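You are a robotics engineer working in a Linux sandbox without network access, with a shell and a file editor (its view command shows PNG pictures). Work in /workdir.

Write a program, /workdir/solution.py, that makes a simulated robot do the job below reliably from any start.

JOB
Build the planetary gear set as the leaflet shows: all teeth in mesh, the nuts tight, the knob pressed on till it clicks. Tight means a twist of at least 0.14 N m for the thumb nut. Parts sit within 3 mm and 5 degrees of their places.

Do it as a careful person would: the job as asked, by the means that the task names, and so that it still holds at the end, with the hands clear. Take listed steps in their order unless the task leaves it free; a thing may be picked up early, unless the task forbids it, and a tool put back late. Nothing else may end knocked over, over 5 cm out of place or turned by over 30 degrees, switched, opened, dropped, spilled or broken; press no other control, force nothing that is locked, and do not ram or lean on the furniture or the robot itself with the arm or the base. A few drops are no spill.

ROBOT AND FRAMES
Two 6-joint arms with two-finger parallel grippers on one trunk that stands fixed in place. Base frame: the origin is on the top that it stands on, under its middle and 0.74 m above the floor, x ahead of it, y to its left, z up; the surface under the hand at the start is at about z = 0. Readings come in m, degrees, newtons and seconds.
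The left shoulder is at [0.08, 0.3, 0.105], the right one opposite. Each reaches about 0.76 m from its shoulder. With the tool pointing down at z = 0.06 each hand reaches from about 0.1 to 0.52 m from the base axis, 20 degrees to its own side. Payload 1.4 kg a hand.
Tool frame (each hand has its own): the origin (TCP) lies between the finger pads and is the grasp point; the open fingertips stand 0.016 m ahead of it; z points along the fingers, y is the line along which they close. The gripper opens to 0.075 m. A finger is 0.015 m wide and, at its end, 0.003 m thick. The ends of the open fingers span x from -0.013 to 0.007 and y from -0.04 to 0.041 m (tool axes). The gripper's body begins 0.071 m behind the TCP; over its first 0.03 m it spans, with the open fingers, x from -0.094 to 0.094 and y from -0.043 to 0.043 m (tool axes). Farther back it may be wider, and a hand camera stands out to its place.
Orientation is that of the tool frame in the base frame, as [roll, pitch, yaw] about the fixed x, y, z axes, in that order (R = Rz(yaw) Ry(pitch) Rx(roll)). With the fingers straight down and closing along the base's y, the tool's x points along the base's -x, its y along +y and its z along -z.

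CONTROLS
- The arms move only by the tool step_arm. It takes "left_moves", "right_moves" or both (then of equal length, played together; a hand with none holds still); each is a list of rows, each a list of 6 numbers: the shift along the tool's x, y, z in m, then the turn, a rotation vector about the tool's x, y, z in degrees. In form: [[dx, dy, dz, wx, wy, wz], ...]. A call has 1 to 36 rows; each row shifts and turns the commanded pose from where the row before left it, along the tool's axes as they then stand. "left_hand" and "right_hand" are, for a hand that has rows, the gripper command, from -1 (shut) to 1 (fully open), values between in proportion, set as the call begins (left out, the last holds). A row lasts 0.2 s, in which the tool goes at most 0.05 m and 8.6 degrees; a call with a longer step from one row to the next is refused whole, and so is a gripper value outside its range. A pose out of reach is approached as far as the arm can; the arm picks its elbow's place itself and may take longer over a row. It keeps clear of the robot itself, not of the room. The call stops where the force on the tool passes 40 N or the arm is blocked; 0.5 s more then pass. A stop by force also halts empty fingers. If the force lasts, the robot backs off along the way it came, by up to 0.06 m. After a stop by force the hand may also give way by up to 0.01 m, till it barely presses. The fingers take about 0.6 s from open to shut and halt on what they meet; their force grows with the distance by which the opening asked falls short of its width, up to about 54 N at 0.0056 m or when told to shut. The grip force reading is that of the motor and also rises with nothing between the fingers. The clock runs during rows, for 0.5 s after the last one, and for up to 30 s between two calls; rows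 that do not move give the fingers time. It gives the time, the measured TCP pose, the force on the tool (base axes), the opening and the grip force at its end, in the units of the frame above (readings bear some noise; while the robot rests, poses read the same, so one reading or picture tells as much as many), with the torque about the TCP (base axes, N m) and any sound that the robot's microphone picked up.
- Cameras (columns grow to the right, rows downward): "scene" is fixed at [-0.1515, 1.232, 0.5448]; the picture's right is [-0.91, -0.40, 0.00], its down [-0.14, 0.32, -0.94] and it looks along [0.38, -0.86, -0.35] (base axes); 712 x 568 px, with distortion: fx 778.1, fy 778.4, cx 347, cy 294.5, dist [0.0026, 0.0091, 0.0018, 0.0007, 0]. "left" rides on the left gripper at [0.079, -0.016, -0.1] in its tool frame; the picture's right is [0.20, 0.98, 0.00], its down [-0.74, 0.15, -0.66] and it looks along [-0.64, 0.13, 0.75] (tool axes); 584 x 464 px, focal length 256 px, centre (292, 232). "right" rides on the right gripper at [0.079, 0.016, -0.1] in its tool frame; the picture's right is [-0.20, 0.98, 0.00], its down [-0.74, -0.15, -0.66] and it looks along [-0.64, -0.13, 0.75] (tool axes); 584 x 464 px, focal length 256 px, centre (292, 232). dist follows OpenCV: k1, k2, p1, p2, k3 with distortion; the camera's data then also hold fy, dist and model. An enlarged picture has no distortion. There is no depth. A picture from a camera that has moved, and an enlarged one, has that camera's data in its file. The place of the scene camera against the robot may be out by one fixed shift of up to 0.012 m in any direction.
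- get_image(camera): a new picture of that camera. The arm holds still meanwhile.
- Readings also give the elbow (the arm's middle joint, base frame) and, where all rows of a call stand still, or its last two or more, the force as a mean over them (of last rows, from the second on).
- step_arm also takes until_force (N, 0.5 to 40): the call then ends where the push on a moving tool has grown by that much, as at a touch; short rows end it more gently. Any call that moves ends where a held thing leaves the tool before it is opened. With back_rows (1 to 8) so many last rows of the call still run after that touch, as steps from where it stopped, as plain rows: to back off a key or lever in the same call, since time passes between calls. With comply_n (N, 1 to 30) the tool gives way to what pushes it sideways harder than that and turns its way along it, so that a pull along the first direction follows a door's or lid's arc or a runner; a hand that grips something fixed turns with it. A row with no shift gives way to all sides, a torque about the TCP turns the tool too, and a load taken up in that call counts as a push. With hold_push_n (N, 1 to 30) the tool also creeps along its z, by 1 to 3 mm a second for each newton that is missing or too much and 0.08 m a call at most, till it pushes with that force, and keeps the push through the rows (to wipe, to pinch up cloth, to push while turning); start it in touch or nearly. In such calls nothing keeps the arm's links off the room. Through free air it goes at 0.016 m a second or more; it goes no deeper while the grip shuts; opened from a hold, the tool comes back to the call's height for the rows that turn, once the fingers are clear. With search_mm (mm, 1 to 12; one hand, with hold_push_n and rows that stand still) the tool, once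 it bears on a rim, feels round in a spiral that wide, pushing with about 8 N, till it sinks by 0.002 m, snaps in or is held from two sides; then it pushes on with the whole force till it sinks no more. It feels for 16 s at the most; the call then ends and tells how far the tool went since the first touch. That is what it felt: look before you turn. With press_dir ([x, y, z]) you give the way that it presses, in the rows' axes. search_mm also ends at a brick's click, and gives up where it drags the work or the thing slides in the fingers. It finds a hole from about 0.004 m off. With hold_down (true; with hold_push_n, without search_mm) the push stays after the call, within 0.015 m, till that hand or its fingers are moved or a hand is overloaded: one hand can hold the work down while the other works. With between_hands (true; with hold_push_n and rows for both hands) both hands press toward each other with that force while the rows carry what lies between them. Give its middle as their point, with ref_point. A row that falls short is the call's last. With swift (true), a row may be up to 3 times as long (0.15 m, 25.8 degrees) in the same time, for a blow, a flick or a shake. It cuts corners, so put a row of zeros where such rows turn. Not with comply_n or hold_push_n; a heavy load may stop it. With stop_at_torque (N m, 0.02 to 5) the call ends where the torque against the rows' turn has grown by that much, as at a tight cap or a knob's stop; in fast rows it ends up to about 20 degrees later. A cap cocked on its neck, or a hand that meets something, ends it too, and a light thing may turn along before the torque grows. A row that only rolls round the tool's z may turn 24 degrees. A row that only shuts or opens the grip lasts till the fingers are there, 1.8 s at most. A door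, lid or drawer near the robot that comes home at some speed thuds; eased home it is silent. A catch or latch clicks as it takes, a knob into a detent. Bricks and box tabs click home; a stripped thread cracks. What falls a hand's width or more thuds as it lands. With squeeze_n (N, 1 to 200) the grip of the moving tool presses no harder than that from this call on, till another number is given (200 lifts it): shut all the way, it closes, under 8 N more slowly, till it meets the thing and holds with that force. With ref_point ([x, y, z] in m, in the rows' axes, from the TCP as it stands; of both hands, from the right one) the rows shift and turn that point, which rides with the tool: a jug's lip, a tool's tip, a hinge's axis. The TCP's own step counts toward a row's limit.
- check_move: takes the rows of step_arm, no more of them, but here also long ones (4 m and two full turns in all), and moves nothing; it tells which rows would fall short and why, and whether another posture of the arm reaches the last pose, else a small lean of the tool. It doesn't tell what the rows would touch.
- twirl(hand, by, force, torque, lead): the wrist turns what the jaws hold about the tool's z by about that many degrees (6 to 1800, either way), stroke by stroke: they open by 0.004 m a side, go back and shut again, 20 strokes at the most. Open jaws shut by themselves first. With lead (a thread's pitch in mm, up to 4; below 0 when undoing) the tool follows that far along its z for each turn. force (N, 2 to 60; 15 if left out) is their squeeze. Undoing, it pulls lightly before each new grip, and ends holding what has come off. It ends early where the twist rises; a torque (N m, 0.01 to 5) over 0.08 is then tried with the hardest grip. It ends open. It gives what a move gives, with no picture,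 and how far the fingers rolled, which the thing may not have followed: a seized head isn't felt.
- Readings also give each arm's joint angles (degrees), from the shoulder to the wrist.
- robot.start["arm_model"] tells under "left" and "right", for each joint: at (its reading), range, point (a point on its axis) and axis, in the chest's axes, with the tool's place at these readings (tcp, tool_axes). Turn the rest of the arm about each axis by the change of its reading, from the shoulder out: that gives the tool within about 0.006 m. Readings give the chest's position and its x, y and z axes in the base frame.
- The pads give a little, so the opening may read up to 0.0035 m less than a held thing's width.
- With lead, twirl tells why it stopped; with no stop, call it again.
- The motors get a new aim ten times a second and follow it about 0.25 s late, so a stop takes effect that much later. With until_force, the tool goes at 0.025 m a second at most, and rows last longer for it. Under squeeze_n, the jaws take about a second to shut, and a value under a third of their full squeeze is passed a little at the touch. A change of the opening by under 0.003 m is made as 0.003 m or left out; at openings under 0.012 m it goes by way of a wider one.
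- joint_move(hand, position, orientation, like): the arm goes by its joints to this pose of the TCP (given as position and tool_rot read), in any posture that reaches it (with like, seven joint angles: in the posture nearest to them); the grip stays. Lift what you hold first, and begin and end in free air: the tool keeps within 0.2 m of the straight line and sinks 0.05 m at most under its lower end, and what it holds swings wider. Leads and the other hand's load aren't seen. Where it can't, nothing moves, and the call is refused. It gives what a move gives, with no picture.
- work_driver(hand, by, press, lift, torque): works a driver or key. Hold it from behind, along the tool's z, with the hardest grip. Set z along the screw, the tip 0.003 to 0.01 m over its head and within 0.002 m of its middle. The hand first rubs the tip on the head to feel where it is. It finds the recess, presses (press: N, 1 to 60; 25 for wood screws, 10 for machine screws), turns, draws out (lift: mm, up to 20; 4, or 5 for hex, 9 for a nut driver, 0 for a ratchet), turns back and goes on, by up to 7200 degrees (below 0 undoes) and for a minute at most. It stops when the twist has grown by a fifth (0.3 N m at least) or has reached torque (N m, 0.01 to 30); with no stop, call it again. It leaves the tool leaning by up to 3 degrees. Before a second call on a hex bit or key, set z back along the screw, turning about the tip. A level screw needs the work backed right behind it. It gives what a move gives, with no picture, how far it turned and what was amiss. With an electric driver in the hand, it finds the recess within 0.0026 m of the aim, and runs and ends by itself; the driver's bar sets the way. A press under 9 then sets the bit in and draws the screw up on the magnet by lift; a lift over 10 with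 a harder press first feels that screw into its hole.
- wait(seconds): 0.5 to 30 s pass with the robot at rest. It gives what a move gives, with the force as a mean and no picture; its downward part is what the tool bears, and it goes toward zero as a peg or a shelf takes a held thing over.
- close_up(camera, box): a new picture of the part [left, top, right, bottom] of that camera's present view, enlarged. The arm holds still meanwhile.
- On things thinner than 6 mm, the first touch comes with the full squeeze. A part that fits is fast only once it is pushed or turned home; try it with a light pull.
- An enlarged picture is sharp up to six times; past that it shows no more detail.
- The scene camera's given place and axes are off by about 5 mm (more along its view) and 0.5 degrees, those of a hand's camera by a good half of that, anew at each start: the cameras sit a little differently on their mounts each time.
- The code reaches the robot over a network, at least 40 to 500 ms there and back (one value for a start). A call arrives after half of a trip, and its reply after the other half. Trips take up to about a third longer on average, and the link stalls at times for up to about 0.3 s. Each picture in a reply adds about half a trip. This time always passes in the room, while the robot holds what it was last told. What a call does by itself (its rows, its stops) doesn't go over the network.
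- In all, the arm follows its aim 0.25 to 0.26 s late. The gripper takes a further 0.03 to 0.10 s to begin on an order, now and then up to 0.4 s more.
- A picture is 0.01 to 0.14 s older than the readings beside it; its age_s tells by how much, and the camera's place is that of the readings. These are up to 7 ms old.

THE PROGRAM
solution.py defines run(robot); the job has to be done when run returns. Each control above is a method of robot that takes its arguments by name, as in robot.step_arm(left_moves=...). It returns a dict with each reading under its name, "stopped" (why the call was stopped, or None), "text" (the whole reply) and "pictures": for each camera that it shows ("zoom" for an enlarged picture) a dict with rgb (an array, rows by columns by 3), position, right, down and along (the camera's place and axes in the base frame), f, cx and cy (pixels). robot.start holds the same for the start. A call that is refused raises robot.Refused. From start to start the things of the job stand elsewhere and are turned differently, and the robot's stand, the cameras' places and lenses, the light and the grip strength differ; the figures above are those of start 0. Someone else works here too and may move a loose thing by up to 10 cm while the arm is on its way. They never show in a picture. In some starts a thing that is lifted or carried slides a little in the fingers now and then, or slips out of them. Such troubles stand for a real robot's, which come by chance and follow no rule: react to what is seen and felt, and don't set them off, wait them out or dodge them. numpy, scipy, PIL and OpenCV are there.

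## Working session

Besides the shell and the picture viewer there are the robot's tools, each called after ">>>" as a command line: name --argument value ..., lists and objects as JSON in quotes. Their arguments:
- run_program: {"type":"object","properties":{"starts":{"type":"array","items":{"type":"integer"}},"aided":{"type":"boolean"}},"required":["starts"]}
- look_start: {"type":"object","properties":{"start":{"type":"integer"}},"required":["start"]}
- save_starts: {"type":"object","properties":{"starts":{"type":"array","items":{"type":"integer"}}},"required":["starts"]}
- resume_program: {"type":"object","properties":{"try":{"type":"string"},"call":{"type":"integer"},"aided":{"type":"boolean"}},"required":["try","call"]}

Start 0 reads:
t: 0.0
left_position: [0.3966, 0.2973, 0.1131]
left_tool_rot: [-179.8, -1.4, -180.0]
left_force: [0.0, -0.4, -0.2]
left_wrist_torque: [0.01, 0.0, 0.0]
left_grip_width: 0.075
left_grip_force: 0.0
left_joint angles: [0.4, 25.7, 0.0, 75.9, 79.8, 89.8, 0.4]
left_elbow: [0.195, 0.2989, 0.3431]
right_position: [0.3983, -0.2976, 0.1204]
right_tool_rot: [-179.9, -1.7, 179.7]
right_force: [0.4, 0.6, -0.1]
right_wrist_torque: [-0.03, 0.0, -0.02]
right_grip_width: 0.075
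right_grip_force: 0.2
right_joint angles: [0.3, 26.4, 0.0, 73.3, 81.9, 90.1, 0.7]
right_elbow: [0.198, -0.299, 0.341]
chest position: [0.0001, -0.0, 0.105]
chest axes: [[1.0, 0.0, 0.0], [0.0, 1.0, 0.0], [0.0, 0.0, 1.0]]
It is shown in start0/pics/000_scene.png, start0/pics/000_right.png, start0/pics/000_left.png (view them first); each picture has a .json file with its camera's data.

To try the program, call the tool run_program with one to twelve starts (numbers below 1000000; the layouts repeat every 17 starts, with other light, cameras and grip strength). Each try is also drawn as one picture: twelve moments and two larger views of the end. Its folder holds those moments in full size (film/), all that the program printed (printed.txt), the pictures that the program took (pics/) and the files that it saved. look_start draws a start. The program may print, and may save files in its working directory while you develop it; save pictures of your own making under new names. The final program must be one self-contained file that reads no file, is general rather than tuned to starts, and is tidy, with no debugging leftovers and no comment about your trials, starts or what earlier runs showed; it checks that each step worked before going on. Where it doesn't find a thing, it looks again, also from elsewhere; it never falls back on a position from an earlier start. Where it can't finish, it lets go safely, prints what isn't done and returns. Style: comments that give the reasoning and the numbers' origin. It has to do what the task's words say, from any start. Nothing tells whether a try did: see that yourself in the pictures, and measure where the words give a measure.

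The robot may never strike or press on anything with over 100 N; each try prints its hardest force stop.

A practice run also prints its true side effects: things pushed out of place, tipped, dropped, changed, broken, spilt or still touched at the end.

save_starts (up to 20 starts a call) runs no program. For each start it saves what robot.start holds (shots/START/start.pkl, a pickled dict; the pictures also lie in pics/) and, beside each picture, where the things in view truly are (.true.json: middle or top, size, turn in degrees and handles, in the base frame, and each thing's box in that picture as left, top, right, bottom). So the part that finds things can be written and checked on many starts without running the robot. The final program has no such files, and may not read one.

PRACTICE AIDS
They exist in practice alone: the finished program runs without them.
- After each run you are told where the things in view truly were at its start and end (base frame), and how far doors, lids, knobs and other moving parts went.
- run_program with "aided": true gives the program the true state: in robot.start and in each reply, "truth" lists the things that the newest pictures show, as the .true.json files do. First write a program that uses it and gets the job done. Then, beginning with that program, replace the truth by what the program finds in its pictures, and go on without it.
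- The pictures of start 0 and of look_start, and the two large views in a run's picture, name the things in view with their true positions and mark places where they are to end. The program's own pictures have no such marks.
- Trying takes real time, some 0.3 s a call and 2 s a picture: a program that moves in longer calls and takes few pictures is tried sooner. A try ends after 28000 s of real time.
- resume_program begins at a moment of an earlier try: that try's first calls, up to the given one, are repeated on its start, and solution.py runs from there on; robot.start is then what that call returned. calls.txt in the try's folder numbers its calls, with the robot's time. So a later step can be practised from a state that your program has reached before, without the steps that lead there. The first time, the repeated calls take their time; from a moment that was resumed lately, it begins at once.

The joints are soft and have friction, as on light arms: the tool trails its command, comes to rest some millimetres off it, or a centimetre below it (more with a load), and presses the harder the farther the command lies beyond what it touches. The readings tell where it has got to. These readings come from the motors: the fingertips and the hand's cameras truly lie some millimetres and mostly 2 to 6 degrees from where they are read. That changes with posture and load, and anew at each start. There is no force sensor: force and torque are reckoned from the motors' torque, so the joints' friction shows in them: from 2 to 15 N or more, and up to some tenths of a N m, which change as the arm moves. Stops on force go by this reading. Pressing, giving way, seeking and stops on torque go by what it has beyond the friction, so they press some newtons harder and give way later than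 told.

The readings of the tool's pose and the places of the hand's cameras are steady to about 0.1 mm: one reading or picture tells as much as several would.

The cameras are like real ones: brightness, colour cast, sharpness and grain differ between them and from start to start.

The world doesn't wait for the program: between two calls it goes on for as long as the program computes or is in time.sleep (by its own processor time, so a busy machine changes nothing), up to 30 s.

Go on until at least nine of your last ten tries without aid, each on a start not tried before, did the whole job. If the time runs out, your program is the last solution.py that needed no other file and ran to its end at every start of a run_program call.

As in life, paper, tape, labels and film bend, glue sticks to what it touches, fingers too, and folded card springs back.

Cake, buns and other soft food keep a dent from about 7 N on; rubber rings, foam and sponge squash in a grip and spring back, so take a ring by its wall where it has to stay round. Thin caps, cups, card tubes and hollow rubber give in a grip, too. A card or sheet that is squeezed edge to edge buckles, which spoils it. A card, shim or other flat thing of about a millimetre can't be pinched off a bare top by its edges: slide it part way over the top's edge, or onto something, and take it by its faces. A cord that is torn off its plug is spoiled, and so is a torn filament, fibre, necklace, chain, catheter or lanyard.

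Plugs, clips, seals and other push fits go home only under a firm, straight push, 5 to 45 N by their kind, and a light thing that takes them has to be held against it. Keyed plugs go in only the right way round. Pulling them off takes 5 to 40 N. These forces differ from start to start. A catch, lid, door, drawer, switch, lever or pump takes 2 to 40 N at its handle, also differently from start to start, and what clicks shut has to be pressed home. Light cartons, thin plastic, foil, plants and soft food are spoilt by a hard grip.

```bash
cd /workdir; ls -laR . | head -50; nproc; free -g; python3 -c "import numpy, scipy, cv2, PIL; print(numpy.__version__, scipy.__version__, cv2.__version__, PIL.__version__)"; for f in start0/pics/*.json; do echo $f; cat $f; echo; done
```

```text
.:
total 16
drwxr-xr-x  4 agent agent 4096 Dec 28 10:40 .
drwxr-xr-x 22 root  root  4096 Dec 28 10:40 ..
drwxr-xr-x  2 agent agent 4096 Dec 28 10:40 pics
drwxr-xr-x  3 agent agent 4096 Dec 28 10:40 start0

./pics:
total 8
drwxr-xr-x 2 agent agent 4096 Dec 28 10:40 .
drwxr-xr-x 4 agent agent 4096 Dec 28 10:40 ..

./start0:
total 12
drwxr-xr-x 3 agent agent 4096 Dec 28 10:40 .
drwxr-xr-x 4 agent agent 4096 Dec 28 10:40 ..
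drwxr-xr-x 2 agent agent 4096 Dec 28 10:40 pics

./start0/pics:
total 1276
drwxr-xr-x 2 agent agent   4096 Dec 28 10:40 .
drwxr-xr-x 3 agent agent   4096 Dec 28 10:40 ..
-rw-r--r-- 1 agent agent    196 Jan  1  1970 000_left.json
-rw-r--r-- 1 agent agent 378307 Jan  1  1970 000_left.png
-rw-r--r-- 1 agent agent    198 Jan  1  1970 000_right.json
-rw-r--r-- 1 agent agent 356355 Jan  1  1970 000_right.png
-rw-r--r-- 1 agent agent    276 Jan  1  1970 000_scene.json
-rw-r--r-- 1 agent agent 542356 Jan  1  1970 000_scene.png
2
               total        used        free      shared  buff/cache   available
Mem:               3           0           3           0           0           3
Swap:              0           0           0
2.3.5 1.16.1 4.12.0 12.3.0
start0/pics/000_left.json
{"position": [0.3206, 0.2812, 0.2155], "right": [-0.2024, 0.9793, 0.0012], "down": [0.755, 0.1553, 0.637], "along": [0.6237, 0.1298, -0.7708], "f": 256.1, "cx": 292.0, "cy": 232.0, "age_s": 0.047}
start0/pics/000_right.json
{"position": [0.3224, -0.28, 0.2228], "right": [0.2087, 0.978, -0.0082], "down": [0.7565, -0.1562, 0.6352], "along": [0.6198, -0.1387, -0.7724], "f": 256.1, "cx": 292.0, "cy": 232.0, "age_s": 0.022}
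start0/pics/000_scene.json
{"position": [-0.1515, 1.232, 0.5448], "right": [-0.9149, -0.4037, 0.0], "down": [-0.1396, 0.3164, -0.9383], "along": [0.3788, -0.8585, -0.3458], "f": 778.1, "cx": 347.0, "cy": 294.5, "fy": 778.4, "dist": [0.0026, 0.0091, 0.0018, 0.0007, 0], "model": "radial", "age_s": 0.093}
```

View /workdir/start0/pics/000_scene.png

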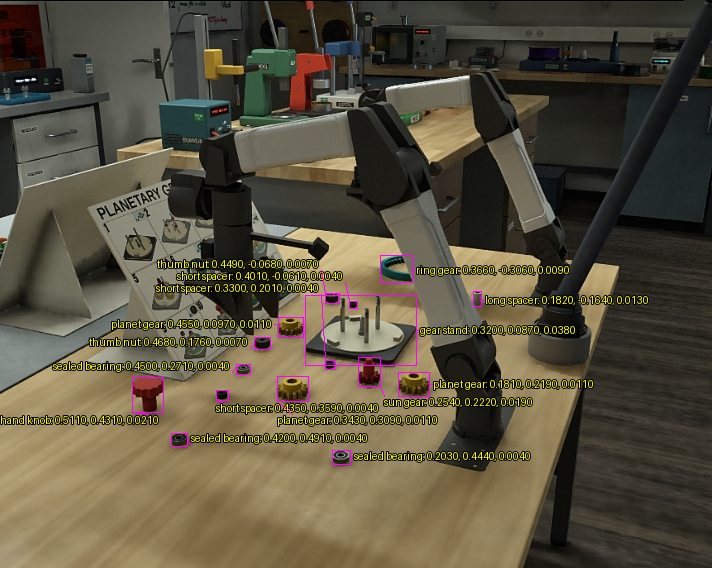

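View /workdir/start0/pics/000_right.png

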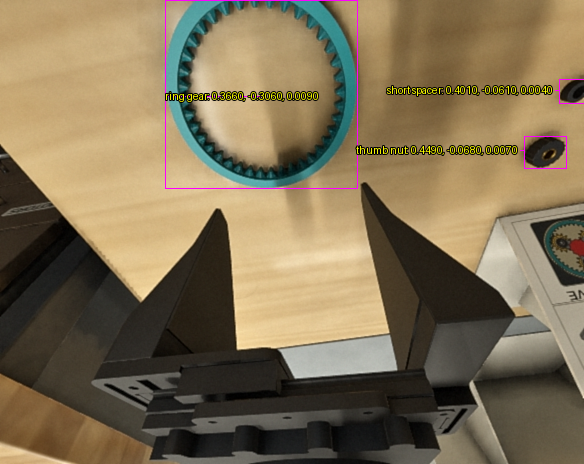

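View /workdir/start0/pics/000_left.png

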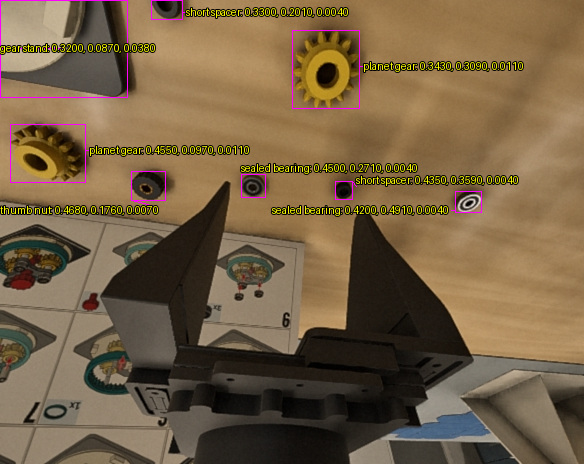

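>>> save_starts --starts '[0,1,2,3,4,5,6,7,8,9,10,11,12,13,14,15,16]'

```text
shots/0: start.pkl, pics/000_scene.true.json, pics/000_right.true.json, pics/000_left.true.json
shots/1: start.pkl, pics/000_scene.true.json, pics/000_right.true.json, pics/000_left.true.json
shots/2: start.pkl, pics/000_scene.true.json, pics/000_right.true.json, pics/000_left.true.json
shots/3: start.pkl, pics/000_scene.true.json, pics/000_right.true.json, pics/000_left.true.json
shots/4: start.pkl, pics/000_scene.true.json, pics/000_right.true.json, pics/000_left.true.json
shots/5: start.pkl, pics/000_scene.true.json, pics/000_right.true.json, pics/000_left.true.json
shots/6: start.pkl, pics/000_scene.true.json, pics/000_right.true.json, pics/000_left.true.json
shots/7: start.pkl, pics/000_scene.true.json, pics/000_right.true.json, pics/000_left.true.json
shots/8: start.pkl, pics/000_scene.true.json, pics/000_right.true.json, pics/000_left.true.json
shots/9: start.pkl, pics/000_scene.true.json, pics/000_right.true.json, pics/000_left.true.json
shots/10: start.pkl, pics/000_scene.true.json, pics/000_right.true.json, pics/000_left.true.json
shots/11: start.pkl, pics/000_scene.true.json, pics/000_right.true.json, pics/000_left.true.json
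shots/12: start.pkl, pics/000_scene.true.json, pics/000_right.true.json, pics/000_left.true.json
shots/13: start.pkl, pics/000_scene.true.json, pics/000_right.true.json, pics/000_left.true.json
shots/14: start.pkl, pics/000_scene.true.json, pics/000_right.true.json, pics/000_left.true.json
shots/15: start.pkl, pics/000_scene.true.json, pics/000_right.true.json, pics/000_left.true.json
shots/16: start.pkl, pics/000_scene.true.json, pics/000_right.true.json, pics/000_left.true.json
```

>>> look_start --start 1

```text
t: 0.0
left_position: [0.3943, 0.2968, 0.1128]
left_tool_rot: [-179.8, -2.0, 180.0]
left_force: [0.0, 0.2, 0.8]
left_wrist_torque: [0.03, 0.01, 0.02]
left_grip_width: 0.075
left_grip_force: 0.2
left_joint angles: [0.4, 25.7, 0.0, 76.1, 80.2, 89.8, 0.4]
left_elbow: [0.1951, 0.2992, 0.3429]
right_position: [0.3982, -0.297, 0.119]
right_tool_rot: [179.8, -1.6, -180.0]
right_force: [0.2, -0.6, -0.6]
right_wrist_torque: [-0.02, 0.01, 0.02]
right_grip_width: 0.075
right_grip_force: 0.1
right_joint angles: [0.4, 26.3, 0.0, 73.7, 81.6, 89.8, 0.4]
right_elbow: [0.1971, -0.2989, 0.3418]
chest position: [0.0, -0.0, 0.105]
chest axes: [[1.0, 0.0, 0.0], [0.0, 1.0, 0.0], [0.0, 0.0, 1.0]]
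pictures: runs/002_start1/pics/000_scene.png, runs/002_start1/pics/000_right.png, runs/002_start1/pics/000_left.png
```

```bash
cd /workdir; ls -R shots/0 runs; cat shots/0/pics/000_scene.true.json; echo; python3 -c "
import pickle
d=pickle.load(open('shots/0/start.pkl','rb'))
for k,v in d.items():
    if k=='pictures':
        for c,p in v.items(): print(c,{a:(b.shape if a=='rgb' else b) for a,b in p.items()})
    else: print(k,':',v)
"
```

```text
runs:
002_start1

runs/002_start1:
pics

runs/002_start1/pics:
000_left.json
000_left.png
000_right.json
000_right.png
000_scene.json
000_scene.png

shots/0:
pics
start.pkl

shots/0/pics:
000_left.json
000_left.png
000_left.true.json
000_right.json
000_right.png
000_right.true.json
000_scene.json
000_scene.png
000_scene.true.json
{"time_s": 0.0, "things": [{"name": "gear stand", "centre": [0.32, 0.087, 0.038], "size": [0.156, 0.156, 0.076], "yaw": -87.0, "tilt": 0, "foot_top_z": [0.0, 0.076], "box": [305, 295, 416, 365]}, {"name": "short spacer", "centre": [0.435, 0.359, 0.004], "size": [0.016, 0.015, 0.008], "yaw": -168.0, "tilt": 0, "foot_top_z": [0.0, 0.008], "box": [216, 390, 228, 400]}, {"name": "sealed bearing", "centre": [0.42, 0.491, 0.004], "size": [0.022, 0.022, 0.007], "yaw": 102.0, "tilt": 0, "foot_top_z": [0.0, 0.007], "box": [171, 433, 187, 446]}, {"name": "planet gear", "centre": [0.343, 0.309, 0.011], "size": [0.047, 0.046, 0.022], "yaw": -128.0, "tilt": 0, "foot_top_z": [0.0, 0.022], "box": [277, 376, 308, 401]}, {"name": "sun gear", "centre": [0.254, 0.222, 0.019], "size": [0.035, 0.034, 0.038], "yaw": 26.0, "tilt": 0, "foot_top_z": [0.0, 0.038], "box": [358, 357, 380, 386]}, {"name": "short spacer", "centre": [0.33, 0.201, 0.004], "size": [0.016, 0.015, 0.008], "yaw": 150.0, "tilt": 0, "foot_top_z": [0.0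, 0.008], "box": [325, 360, 335, 369]}, {"name": "sealed bearing", "centre": [0.203, 0.444, 0.004], "size": [0.022, 0.022, 0.007], "yaw": -86.0, "tilt": 0, "foot_top_z": [0.0, 0.007], "box": [332, 450, 350, 464]}, {"name": "ring gear", "centre": [0.366, -0.306, 0.009], "size": [0.135, 0.136, 0.017], "yaw": 55.0, "tilt": 0, "foot_top_z": [0.0, 0.017], "box": [380, 255, 412, 282]}, {"name": "planet gear", "centre": [0.181, 0.219, 0.011], "size": [0.047, 0.046, 0.022], "yaw": -20.0, "tilt": 0, "foot_top_z": [0.0, 0.022], "box": [398, 372, 429, 396]}, {"name": "short spacer", "centre": [0.401, -0.061, 0.004], "size": [0.016, 0.015, 0.008], "yaw": -57.0, "tilt": 0, "foot_top_z": [0.0, 0.008], "box": [349, 301, 357, 308]}, {"name": "sealed bearing", "centre": [0.45, 0.271, 0.004], "size": [0.022, 0.022, 0.007], "yaw": 144.0, "tilt": 0, "foot_top_z": [0.0, 0.007], "box": [236, 364, 250, 374]}, {"name": "planet gear", "centre": [0.455, 0.097, 0.011], "size": [0.047, 0.046, 0.022], "yaw": 20.0, "tilt": 0, "foot_top_z": [0.0, 0.022], "box": [278, 317, 303, 337]}, {"name": "long spacer", "centre": [0.182, -0.164, 0.013], "size": [0.015, 0.014, 0.026], "yaw": 70.0, "tilt": 0, "foot_top_z": [0.0, 0.026], "box": [473, 291, 481, 306]}, {"name": "thumb nut", "centre": [0.449, -0.068, 0.007], "size": [0.026, 0.026, 0.014], "yaw": -129.0, "tilt": 0, "foot_top_z": [0.0, 0.014], "box": [325, 293, 339, 303]}, {"name": "thumb nut", "centre": [0.468, 0.176, 0.007], "size": [0.026, 0.026, 0.014], "yaw": 72.0, "tilt": 0, "foot_top_z": [0.0, 0.014], "box": [254, 337, 270, 349]}, {"name": "hand knob", "centre": [0.511, 0.431, 0.021], "size": [0.043, 0.043, 0.042], "yaw": -164.0, "tilt": 0, "foot_top_z": [0.0, 0.042], "box": [132, 377, 163, 412]}]}
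stopped : None
text : t: 0.0
left_position: [0.3966, 0.2973, 0.1131]
left_tool_rot: [-179.8, -1.4, -180.0]
left_force: [0.0, -0.4, -0.2]
left_wrist_torque: [0.01, 0.0, 0.0]
left_grip_width: 0.075
left_grip_force: 0.0
left_joint angles: [0.4, 25.7, 0.0, 75.9, 79.8, 89.8, 0.4]
left_elbow: [0.195, 0.2989, 0.3431]
right_position: [0.3983, -0.2976, 0.1204]
right_tool_rot: [-179.9, -1.7, 179.7]
right_force: [0.4, 0.6, -0.1]
right_wrist_torque: [-0.03, 0.0, -0.02]
right_grip_width: 0.075
right_grip_force: 0.2
right_joint angles: [0.3, 26.4, 0.0, 73.3, 81.9, 90.1, 0.7]
right_elbow: [0.198, -0.299, 0.341]
chest position: [0.0001, -0.0, 0.105]
chest axes: [[1.0, 0.0, 0.0], [0.0, 1.0, 0.0], [0.0, 0.0, 1.0]]
t : 0.0
left_position : [0.3966, 0.2973, 0.1131]
left_tool_rot : [-179.8, -1.4, -180.0]
left_force : [0.0, -0.4, -0.2]
left_wrist_torque : [0.01, 0.0, 0.0]
left_grip_width : 0.075
left_grip_force : 0.0
left_joint angles : [0.4, 25.7, 0.0, 75.9, 79.8, 89.8, 0.4]
left_elbow : [0.195, 0.2989, 0.3431]
right_position : [0.3983, -0.2976, 0.1204]
right_tool_rot : [-179.9, -1.7, 179.7]
right_force : [0.4, 0.6, -0.1]
right_wrist_torque : [-0.03, 0.0, -0.02]
right_grip_width : 0.075
right_grip_force : 0.2
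right_joint angles : [0.3, 26.4, 0.0, 73.3, 81.9, 90.1, 0.7]
right_elbow : [0.198, -0.299, 0.341]
chest position : [0.0001, -0.0, 0.105]
chest axes : [[1.0, 0.0, 0.0], [0.0, 1.0, 0.0], [0.0, 0.0, 1.0]]
scene {'position': array([-0.1515,  1.232 ,  0.5448]), 'right': array([-0.9149, -0.4037,  0.    ]), 'down': array([-0.1396,  0.3164, -0.9383]), 'along': array([ 0.3788, -0.8585, -0.3458]), 'f': 778.1, 'cx': 347.0, 'cy': 294.5, 'fy': 778.4, 'dist': array([0.0026, 0.0091, 0.0018, 0.0007, 0.    ]), 'model': 'radial', 'age_s': 0.093, 'rgb': (568, 712, 3)}
right {'position': array([ 0.3224, -0.28  ,  0.2228]), 'right': array([ 0.2087,  0.978 , -0.0082]), 'down': array([ 0.7565, -0.1562,  0.6352]), 'along': array([ 0.6198, -0.1387, -0.7724]), 'f': 256.1, 'cx': 292.0, 'cy': 232.0, 'age_s': 0.022, 'rgb': (464, 584, 3)}
left {'position': array([0.3206, 0.2812, 0.2155]), 'right': array([-0.2024,  0.9793,  0.0012]), 'down': array([0.755 , 0.1553, 0.637 ]), 'along': array([ 0.6237,  0.1298, -0.7708]), 'f': 256.1, 'cx': 292.0, 'cy': 232.0, 'age_s': 0.047, 'rgb': (464, 584, 3)}
arm_model : {'left': {'at': [0.35, 25.73, 0.0, 75.9, 79.8, 89.82, 0.36], 'range': [[-148.0, 173.0], [-88.0, 118.0], [0.0, 0.0], [2.0, 175.0], [-88.0, 88.0], [2.0, 178.0], [-118.0, 118.0]], 'point': [[0.06, 0.3, -0.0409], [0.08, 0.2999, 0.0], [0.08, 0.2999, 0.0], [0.1946, 0.2991, 0.2379], [0.4466, 0.2976, 0.2473], [0.4843, 0.2974, 0.1723], [0.4439, 0.2975, 0.138]], 'axis': [[0.0, 0.0, -1.0], [0.0062, 1.0, 0.0], [0.0, 0.0, 0.0], [0.0062, 1.0, 0.0], [0.0062, 1.0, 0.0], [0.9997, -0.0062, -0.0249], [0.025, 0.0031, 0.9997]], 'slides': [False, False, False, False, False, False, False], 'tcp': [0.3967, 0.2971, 0.0081], 'tool_axes': [[-0.9997, -0.0002, 0.025], [-0.0003, 1.0, -0.0031], [-0.025, -0.0031, -0.9997]]}, 'right':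 {'at': [0.35, 26.44, 0.0, 73.27, 81.94, 90.05, 0.66], 'range': [[-148.0, 173.0], [-88.0, 118.0], [0.0, 0.0], [2.0, 175.0], [-88.0, 88.0], [2.0, 178.0], [-118.0, 118.0]], 'point': [[0.06, -0.3, -0.0409], [0.08, -0.2999, 0.0], [0.08, -0.2999, 0.0], [0.1976, -0.2991, 0.2364], [0.4492, -0.2976, 0.2542], [0.4865, -0.2974, 0.1791], [0.446, -0.2977, 0.145]], 'axis': [[0.0, 0.0, 1.0], [-0.006, 1.0, 0.0], [0.0, 0.0, 0.0], [-0.006, 1.0, 0.0], [-0.006, 1.0, 0.0], [-0.9996, -0.006, 0.0288], [-0.0288, -0.0011, -0.9996]], 'slides': [False, False, False, False, False, False, False], 'tcp': [0.3983, -0.2976, 0.0153], 'tool_axes': [[-0.9996, 0.0055, 0.0288], [0.0055, 1.0, -0.0012], [-0.0288, -0.0011, -0.9996]]}}
```

View /workdir/runs/002_start1/pics/000_scene.png

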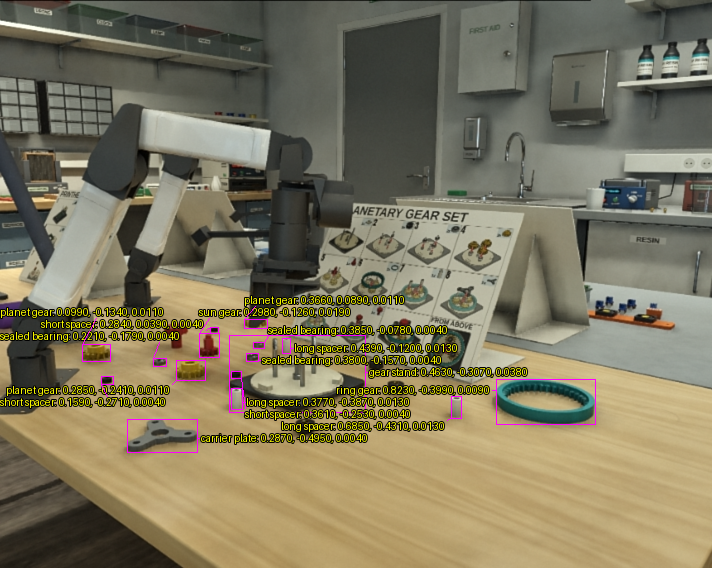

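```bash
cd /workdir; mkdir -p dev; cat > dev/survey.py <<'E'
import json,pickle,numpy as np,cv2
import collections
ims=[]
for s in range(17):
    d=pickle.load(open(f'shots/{s}/start.pkl','rb'))
    T={}
    for c in ['scene','left','right']:
        for t in json.load(open(f'shots/{s}/pics/000_{c}.true.json'))['things']:
            T[(t['name'],tuple(t['centre']))]=t
    p=d['pictures']['scene']
    print('==',s,p['position'],p['along'],p['f'],p['rgb'].shape, d['pictures']['left']['f'],d['pictures']['left']['rgb'].shape, d['left_position'],d['right_position'])
    by=collections.defaultdict(list)
    for (n,c),t in sorted(T.items()): by[n].append((c[0],c[1],t['yaw']) if n in('gear stand',) else c[:2])
    for n,l in by.items(): print('   ',n,l, [t['size'] for (m,c),t in T.items() if m==n][0])
    ims.append(cv2.resize(p['rgb'][:,:,::-1],(712,568)))
for k in range(0,17,6):
    a=ims[k:k+6]
    while len(a)<6:a.append(np.zeros_like(ims[0]))
    cv2.imwrite(f'dev/m{k}.png',np.vstack([np.hstack(a[:3]),np.hstack(a[3:])]))
E
python3 dev/survey.py
```

```text
== 0 [-0.1515  1.232   0.5448] [ 0.3788 -0.8585 -0.3458] 778.1 (568, 712, 3) 256.1 (464, 584, 3) [0.3966, 0.2973, 0.1131] [0.3983, -0.2976, 0.1204]
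    gear stand [(0.32, 0.087, -87.0)] [0.156, 0.156, 0.076]
    hand knob [(0.511, 0.431)] [0.043, 0.043, 0.042]
    long spacer [(0.182, -0.164)] [0.015, 0.014, 0.026]
    planet gear [(0.181, 0.219), (0.343, 0.309), (0.455, 0.097)] [0.047, 0.046, 0.022]
    ring gear [(0.366, -0.306)] [0.135, 0.136, 0.017]
    sealed bearing [(0.203, 0.444), (0.42, 0.491), (0.45, 0.271)] [0.022, 0.022, 0.007]
    short spacer [(0.33, 0.201), (0.401, -0.061), (0.435, 0.359)] [0.016, 0.015, 0.008]
    sun gear [(0.254, 0.222)] [0.035, 0.034, 0.038]
    thumb nut [(0.449, -0.068), (0.468, 0.176)] [0.026, 0.026, 0.014]
== 1 [ 0.4788 -1.2494  0.3383] [ 0.0648  0.9772 -0.2022] 630.0 (568, 712, 3) 256.1 (464, 584, 3) [0.3943, 0.2968, 0.1128] [0.3982, -0.297, 0.119]
    carrier plate [(0.287, -0.495)] [0.084, 0.076, 0.008]
    gear stand [(0.463, -0.307, -46.0)] [0.156, 0.156, 0.076]
    long spacer [(0.377, -0.387), (0.439, -0.12), (0.685, -0.431)] [0.015, 0.014, 0.026]
    planet gear [(0.099, -0.134), (0.285, -0.241), (0.366, 0.089)] [0.047, 0.046, 0.022]
    ring gear [(0.823, -0.399)] [0.135, 0.136, 0.017]
    sealed bearing [(0.221, -0.179), (0.38, -0.157), (0.385, -0.078)] [0.022, 0.022, 0.007]
    short spacer [(0.159, -0.271), (0.284, 0.039), (0.361, -0.253)] [0.016, 0.015, 0.008]
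    sun gear [(0.298, -0.126)] [0.035, 0.034, 0.038]
== 2 [ 0.8433 -1.2662  0.3661] [-0.4316  0.8629 -0.2631] 778.1 (568, 712, 3) 256.1 (464, 584, 3) [0.3988, 0.2974, 0.1139] [0.1875, -0.6275, 0.1218]
    carrier plate [(0.522, -0.678)] [0.084, 0.076, 0.008]
    gear stand [(0.446, -0.383, -48.0)] [0.156, 0.156, 0.076]
    long spacer [(0.273, -0.46), (0.319, -0.438), (0.452, -0.545)] [0.015, 0.014, 0.026]
    planet gear [(0.12, -0.207), (0.302, 0.019), (0.304, -0.299)] [0.047, 0.046, 0.022]
    ring gear [(0.615, -0.499)] [0.135, 0.136, 0.017]
    sealed bearing [(0.193, -0.123), (0.356, -0.507), (0.466, -0.212)] [0.022, 0.022, 0.007]
    short spacer [(0.331, -0.106), (0.377, -0.287), (0.558, -0.293)] [0.016, 0.015, 0.008]
    sun gear [(0.211, -0.212)] [0.035, 0.034, 0.038]
== 3 [-0.0216 -1.1547  0.4744] [ 0.4391  0.8095 -0.3898] 778.1 (568, 712, 3) 256.1 (464, 584, 3) [0.3972, 0.297, 0.1267] [0.3995, -0.297, 0.1268]
    carrier plate [(0.152, -0.369)] [0.084, 0.076, 0.008]
    gear stand [(0.336, -0.434, 64.0)] [0.156, 0.156, 0.076]
    long spacer [(0.13, -0.454), (0.283, -0.208), (0.407, -0.247)] [0.015, 0.014, 0.026]
    planet gear [(0.144, -0.201), (0.42, -0.187)] [0.047, 0.046, 0.022]
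    ring gear [(0.426, -0.652)] [0.135, 0.136, 0.017]
    sealed bearing [(0.272, -0.012), (0.334, -0.268), (0.508, 0.017)] [0.022, 0.022, 0.007]
    short spacer [(0.216, -0.054), (0.304, -0.113), (0.37, -0.192)] [0.016, 0.015, 0.008]
    sun gear [(0.491, -0.061)] [0.035, 0.034, 0.038]
    thumb nut [(0.147, -0.511)] [0.026, 0.026, 0.014]
== 4 [-0.577   0.0349  0.5411] [ 0.8773 -0.1751 -0.4469] 641.3 (568, 712, 3) 256.1 (464, 584, 3) [0.3974, 0.2966, 0.1118] [0.3975, -0.2972, 0.1212]
    carrier plate [(0.47, -0.376)] [0.084, 0.076, 0.008]
    gear stand [(0.324, -0.179, -45.0)] [0.156, 0.156, 0.076]
    long spacer [(0.162, -0.028), (0.347, 0.017)] [0.015, 0.014, 0.026]
    planet gear [(0.068, -0.087), (0.142, 0.226), (0.16, 0.064)] [0.047, 0.046, 0.022]
    ring gear [(0.703, -0.347)] [0.135, 0.136, 0.017]
    sealed bearing [(0.001, -0.118), (0.285, -0.047), (0.448, -0.065)] [0.022, 0.022, 0.007]
    short spacer [(0.155, -0.131), (0.239, 0.177)] [0.016, 0.015, 0.008]
    sun gear [(0.061, 0.057)] [0.035, 0.034, 0.038]
    thumb nut [(0.421, -0.274), (0.465, -0.245)] [0.026, 0.026, 0.014]
== 5 [ 0.5413 -1.5494  0.4764] [-0.0106  0.9509 -0.3092] 778.1 (568, 712, 3) 256.1 (464, 584, 3) [0.3976, 0.297, 0.1124] [0.3978, -0.297, 0.1195]
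    carrier plate [(0.643, -0.63)] [0.084, 0.076, 0.008]
    gear stand [(0.416, -0.268, -43.0)] [0.156, 0.156, 0.076]
    long spacer [(0.387, -0.405), (0.514, -0.164), (0.557, -0.305)] [0.015, 0.014, 0.026]
    planet gear [(0.133, -0.207), (0.321, -0.435), (0.38, -0.11)] [0.047, 0.046, 0.022]
    ring gear [(0.77, -0.479)] [0.135, 0.136, 0.017]
    sealed bearing [(0.245, -0.189), (0.28, -0.15), (0.583, -0.268)] [0.022, 0.022, 0.007]
    short spacer [(0.203, -0.325), (0.314, -0.077), (0.484, -0.142)] [0.016, 0.015, 0.008]
    thumb nut [(0.713, -0.354)] [0.026, 0.026, 0.014]
== 6 [-0.0597 -0.5677  1.4205] [ 0.2777  0.2072 -0.9381] 778.1 (568, 712, 3) 256.1 (464, 584, 3) [0.3972, 0.2969, 0.1134] [0.3977, -0.2971, 0.1207]
    carrier plate [(0.416, -0.576)] [0.084, 0.076, 0.008]
    gear stand [(0.38, -0.3, -42.0)] [0.156, 0.156, 0.076]
    long spacer [(0.332, -0.45), (0.451, -0.159), (0.457, -0.455)] [0.015, 0.014, 0.026]
    planet gear [(0.134, -0.368), (0.217, -0.165), (0.237, -0.084)] [0.047, 0.046, 0.022]
    ring gear [(0.652, -0.437)] [0.135, 0.136, 0.017]
    sealed bearing [(0.119, -0.061), (0.16, 0.055), (0.253, -0.348)] [0.022, 0.022, 0.007]
    short spacer [(0.471, -0.407), (0.539, -0.397)] [0.016, 0.015, 0.008]
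    sun gear [(0.22, 0.028)] [0.035, 0.034, 0.038]
    thumb nut [(0.503, -0.357)] [0.026, 0.026, 0.014]
== 7 [-0.1129  0.9899  0.3518] [ 0.5228 -0.8021 -0.2887] 757.5 (568, 712, 3) 256.1 (464, 584, 3) [0.3987, 0.2968, 0.1146] [0.3973, -0.2969, 0.1213]
    carrier plate [(0.354, 0.025)] [0.084, 0.076, 0.008]
    gear stand [(0.372, 0.195, 176.0)] [0.156, 0.156, 0.076]
    long spacer [(0.281, 0.048), (0.487, -0.038)] [0.015, 0.014, 0.026]
    planet gear [(0.128, 0.454), (0.268, 0.335), (0.385, 0.343)] [0.047, 0.046, 0.022]
    ring gear [(0.408, -0.209)] [0.135, 0.136, 0.017]
    sealed bearing [(0.188, 0.299), (0.213, 0.423), (0.437, 0.479)] [0.022, 0.022, 0.007]
    short spacer [(0.151, 0.169), (0.312, 0.538)] [0.016, 0.015, 0.008]
    sun gear [(0.423, 0.595)] [0.035, 0.034, 0.038]
    thumb nut [(0.225, 0.164), (0.231, 0.226)] [0.026, 0.026, 0.014]
== 8 [ 0.9034 -1.1153  0.446 ] [-0.4979  0.7911 -0.3553] 745.3 (568, 712, 3) 256.1 (464, 584, 3) [0.3986, 0.2969, 0.1156] [0.1876, -0.6274, 0.1195]
    carrier plate [(0.533, -0.611)] [0.084, 0.076, 0.008]
    gear stand [(0.398, -0.385, 34.0)] [0.156, 0.156, 0.076]
    long spacer [(0.31, -0.245), (0.479, -0.512), (0.48, -0.151)] [0.015, 0.014, 0.026]
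    planet gear [(0.175, -0.341), (0.416, -0.125), (0.469, -0.225)] [0.047, 0.046, 0.022]
    ring gear [(0.712, -0.446)] [0.135, 0.136, 0.017]
    sealed bearing [(0.225, -0.163), (0.341, -0.174), (0.52, -0.26)] [0.022, 0.022, 0.007]
    short spacer [(0.264, -0.291), (0.388, -0.192), (0.537, -0.424)] [0.016, 0.015, 0.008]
    sun gear [(0.071, -0.149)] [0.035, 0.034, 0.038]
== 9 [ 0.6859 -1.3135  0.4654] [-0.2733  0.9069 -0.3207] 581.2 (568, 712, 3) 256.1 (464, 584, 3) [0.3964, 0.2968, 0.1131] [0.1869, -0.6275, 0.1197]
    carrier plate [(0.568, -0.553)] [0.084, 0.076, 0.008]
    gear stand [(0.187, -0.414, 66.0)] [0.156, 0.156, 0.076]
    long spacer [(0.357, -0.43), (0.461, -0.534), (0.469, -0.451)] [0.015, 0.014, 0.026]
    planet gear [(0.213, -0.134), (0.313, -0.306)] [0.047, 0.046, 0.022]
    ring gear [(0.749, -0.456)] [0.135, 0.136, 0.017]
    sealed bearing [(0.215, -0.027), (0.433, -0.391), (0.436, -0.293)] [0.022, 0.022, 0.007]
    short spacer [(0.171, -0.062), (0.267, -0.528), (0.358, -0.227)] [0.016, 0.015, 0.008]
    sun gear [(0.376, -0.16)] [0.035, 0.034, 0.038]
    thumb nut [(0.577, -0.425)] [0.026, 0.026, 0.014]
== 10 [ 0.4906 -1.2079  0.4748] [-0.141   0.9034 -0.405 ] 596.9 (568, 712, 3) 256.1 (464, 584, 3) [0.3975, 0.2964, 0.1034] [0.1877, -0.6279, 0.1203]
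    carrier plate [(0.231, -0.484)] [0.084, 0.076, 0.008]
    gear stand [(0.349, -0.331, -47.0)] [0.156, 0.156, 0.076]
    long spacer [(0.43, -0.414), (0.464, -0.559), (0.616, -0.542)] [0.015, 0.014, 0.026]
    planet gear [(0.178, -0.121), (0.259, -0.072), (0.312, -0.132)] [0.047, 0.046, 0.022]
    ring gear [(0.663, -0.426)] [0.135, 0.136, 0.017]
    sealed bearing [(0.165, -0.256), (0.217, -0.378), (0.415, -0.22)] [0.022, 0.022, 0.007]
    short spacer [(0.103, -0.051), (0.209, -0.275), (0.444, -0.498)] [0.016, 0.015, 0.008]
    thumb nut [(0.339, -0.677)] [0.026, 0.026, 0.014]
== 11 [-0.2586  0.854   0.4138] [ 0.6342 -0.6862 -0.3563] 735.4 (568, 712, 3) 256.1 (464, 584, 3) [0.3973, 0.2969, 0.1113] [0.3974, -0.2974, 0.1217]
    carrier plate [(0.124, -0.126)] [0.084, 0.076, 0.008]
    gear stand [(0.31, 0.164, -97.0)] [0.156, 0.156, 0.076]
    long spacer [(0.11, 0.098), (0.265, -0.132)] [0.015, 0.014, 0.026]
    planet gear [(0.243, 0.322), (0.403, 0.348), (0.458, 0.528)] [0.047, 0.046, 0.022]
    ring gear [(0.39, -0.171)] [0.135, 0.136, 0.017]
    sealed bearing [(0.262, 0.387), (0.365, 0.434), (0.407, 0.279)] [0.022, 0.022, 0.007]
    short spacer [(0.429, 0.22), (0.445, 0.078), (0.449, 0.162)] [0.016, 0.015, 0.008]
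    sun gear [(0.34, 0.515)] [0.035, 0.034, 0.038]
    thumb nut [(0.152, 0.289)] [0.026, 0.026, 0.014]
== 12 [ 0.6754 -1.1135  0.4078] [-0.1827  0.9103 -0.3714] 644.8 (568, 712, 3) 256.1 (464, 584, 3) [0.3958, 0.2968, 0.1106] [0.3983, -0.2969, 0.1195]
    carrier plate [(0.68, -0.574)] [0.084, 0.076, 0.008]
    gear stand [(0.431, -0.287, -40.0)] [0.156, 0.156, 0.076]
    long spacer [(0.236, -0.293), (0.406, -0.417), (0.505, -0.553)] [0.015, 0.014, 0.026]
    planet gear [(0.102, 0.059), (0.227, -0.01), (0.278, -0.066)] [0.047, 0.046, 0.022]
    ring gear [(0.744, -0.402)] [0.135, 0.136, 0.017]
    sealed bearing [(0.035, -0.11), (0.185, 0.024), (0.254, -0.201)] [0.022, 0.022, 0.007]
    short spacer [(0.17, -0.282), (0.373, -0.388), (0.463, -0.065)] [0.016, 0.015, 0.008]
    sun gear [(0.394, -0.133)] [0.035, 0.034, 0.038]
== 13 [ 0.7409 -1.1939  0.5258] [-0.1863  0.8807 -0.4354] 718.7 (568, 712, 3) 256.1 (464, 584, 3) [0.3985, 0.2972, 0.1169] [0.1595, -0.5411, 0.1266]
    carrier plate [(0.663, -0.581)] [0.084, 0.076, 0.008]
    gear stand [(0.447, -0.326, -50.0)] [0.156, 0.156, 0.076]
    long spacer [(0.494, -0.151), (0.498, -0.435), (0.595, -0.22)] [0.015, 0.014, 0.026]
    planet gear [(0.219, -0.237), (0.273, -0.433), (0.462, -0.1)] [0.047, 0.046, 0.022]
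    ring gear [(0.807, -0.389)] [0.135, 0.136, 0.017]
    sealed bearing [(0.354, -0.194), (0.432, 0.036), (0.542, -0.211)] [0.022, 0.022, 0.007]
    short spacer [(0.25, -0.369), (0.379, -0.528), (0.532, -0.408)] [0.016, 0.015, 0.008]
    sun gear [(0.185, -0.05)] [0.035, 0.034, 0.038]
== 14 [-0.1572  0.8534  0.3767] [ 0.4914 -0.8063 -0.3292] 778.1 (568, 712, 3) 256.1 (464, 584, 3) [0.3964, 0.2966, 0.1042] [0.3983, -0.2975, 0.1277]
    carrier plate [(0.185, -0.223)] [0.084, 0.076, 0.008]
    gear stand [(0.293, 0.074, -94.0)] [0.156, 0.156, 0.076]
    long spacer [(0.411, -0.136), (0.477, -0.045)] [0.015, 0.014, 0.026]
    planet gear [(0.173, 0.28), (0.22, 0.423), (0.44, 0.159)] [0.047, 0.046, 0.022]
    ring gear [(0.519, -0.239)] [0.135, 0.136, 0.017]
    sealed bearing [(0.204, 0.186), (0.319, 0.268), (0.414, 0.031)] [0.022, 0.022, 0.007]
    short spacer [(0.354, 0.219), (0.431, 0.099)] [0.016, 0.015, 0.008]
    sun gear [(0.46, 0.299)] [0.035, 0.034, 0.038]
    thumb nut [(0.276, -0.303), (0.414, -0.022)] [0.026, 0.026, 0.014]
== 15 [ 0.5449 -1.1197  0.4202] [-0.1188  0.9247 -0.3617] 728.5 (568, 712, 3) 256.1 (464, 584, 3) [0.3975, 0.2968, 0.1127] [0.3981, -0.2972, 0.1192]
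    carrier plate [(0.492, -0.489)] [0.084, 0.076, 0.008]
    gear stand [(0.345, -0.247, 126.0)] [0.156, 0.156, 0.076]
    long spacer [(0.227, -0.389), (0.399, -0.355), (0.58, -0.293)] [0.015, 0.014, 0.026]
    planet gear [(0.035, -0.097), (0.229, 0.004), (0.407, -0.076)] [0.047, 0.046, 0.022]
    ring gear [(0.649, -0.422)] [0.135, 0.136, 0.017]
    sealed bearing [(0.163, -0.065), (0.191, -0.295), (0.496, -0.22)] [0.022, 0.022, 0.007]
    short spacer [(0.291, -0.378)] [0.016, 0.015, 0.008]
    sun gear [(0.327, -0.01)] [0.035, 0.034, 0.038]
    thumb nut [(0.342, -0.463), (0.476, -0.131)] [0.026, 0.026, 0.014]
== 16 [-0.0869  0.1409  1.0792] [ 0.3653 -0.0189 -0.9307] 702.5 (568, 712, 3) 256.1 (464, 584, 3) [0.3968, 0.2967, 0.114] [0.3979, -0.2974, 0.1208]
    carrier plate [(0.278, -0.227)] [0.084, 0.076, 0.008]
    gear stand [(0.301, 0.058, -92.0)] [0.156, 0.156, 0.076]
    long spacer [(0.167, 0.166), (0.345, 0.251), (0.439, -0.014)] [0.015, 0.014, 0.026]
    planet gear [(0.093, 0.153), (0.361, 0.404)] [0.047, 0.046, 0.022]
    ring gear [(0.52, -0.254)] [0.135, 0.136, 0.017]
    sealed bearing [(0.232, 0.452), (0.307, 0.18), (0.334, -0.063)] [0.022, 0.022, 0.007]
    short spacer [(0.148, 0.214), (0.395, 0.181), (0.472, -0.056)] [0.016, 0.015, 0.008]
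    sun gear [(0.475, 0.407)] [0.035, 0.034, 0.038]
    thumb nut [(0.15, 0.025)] [0.026, 0.026, 0.014]
```

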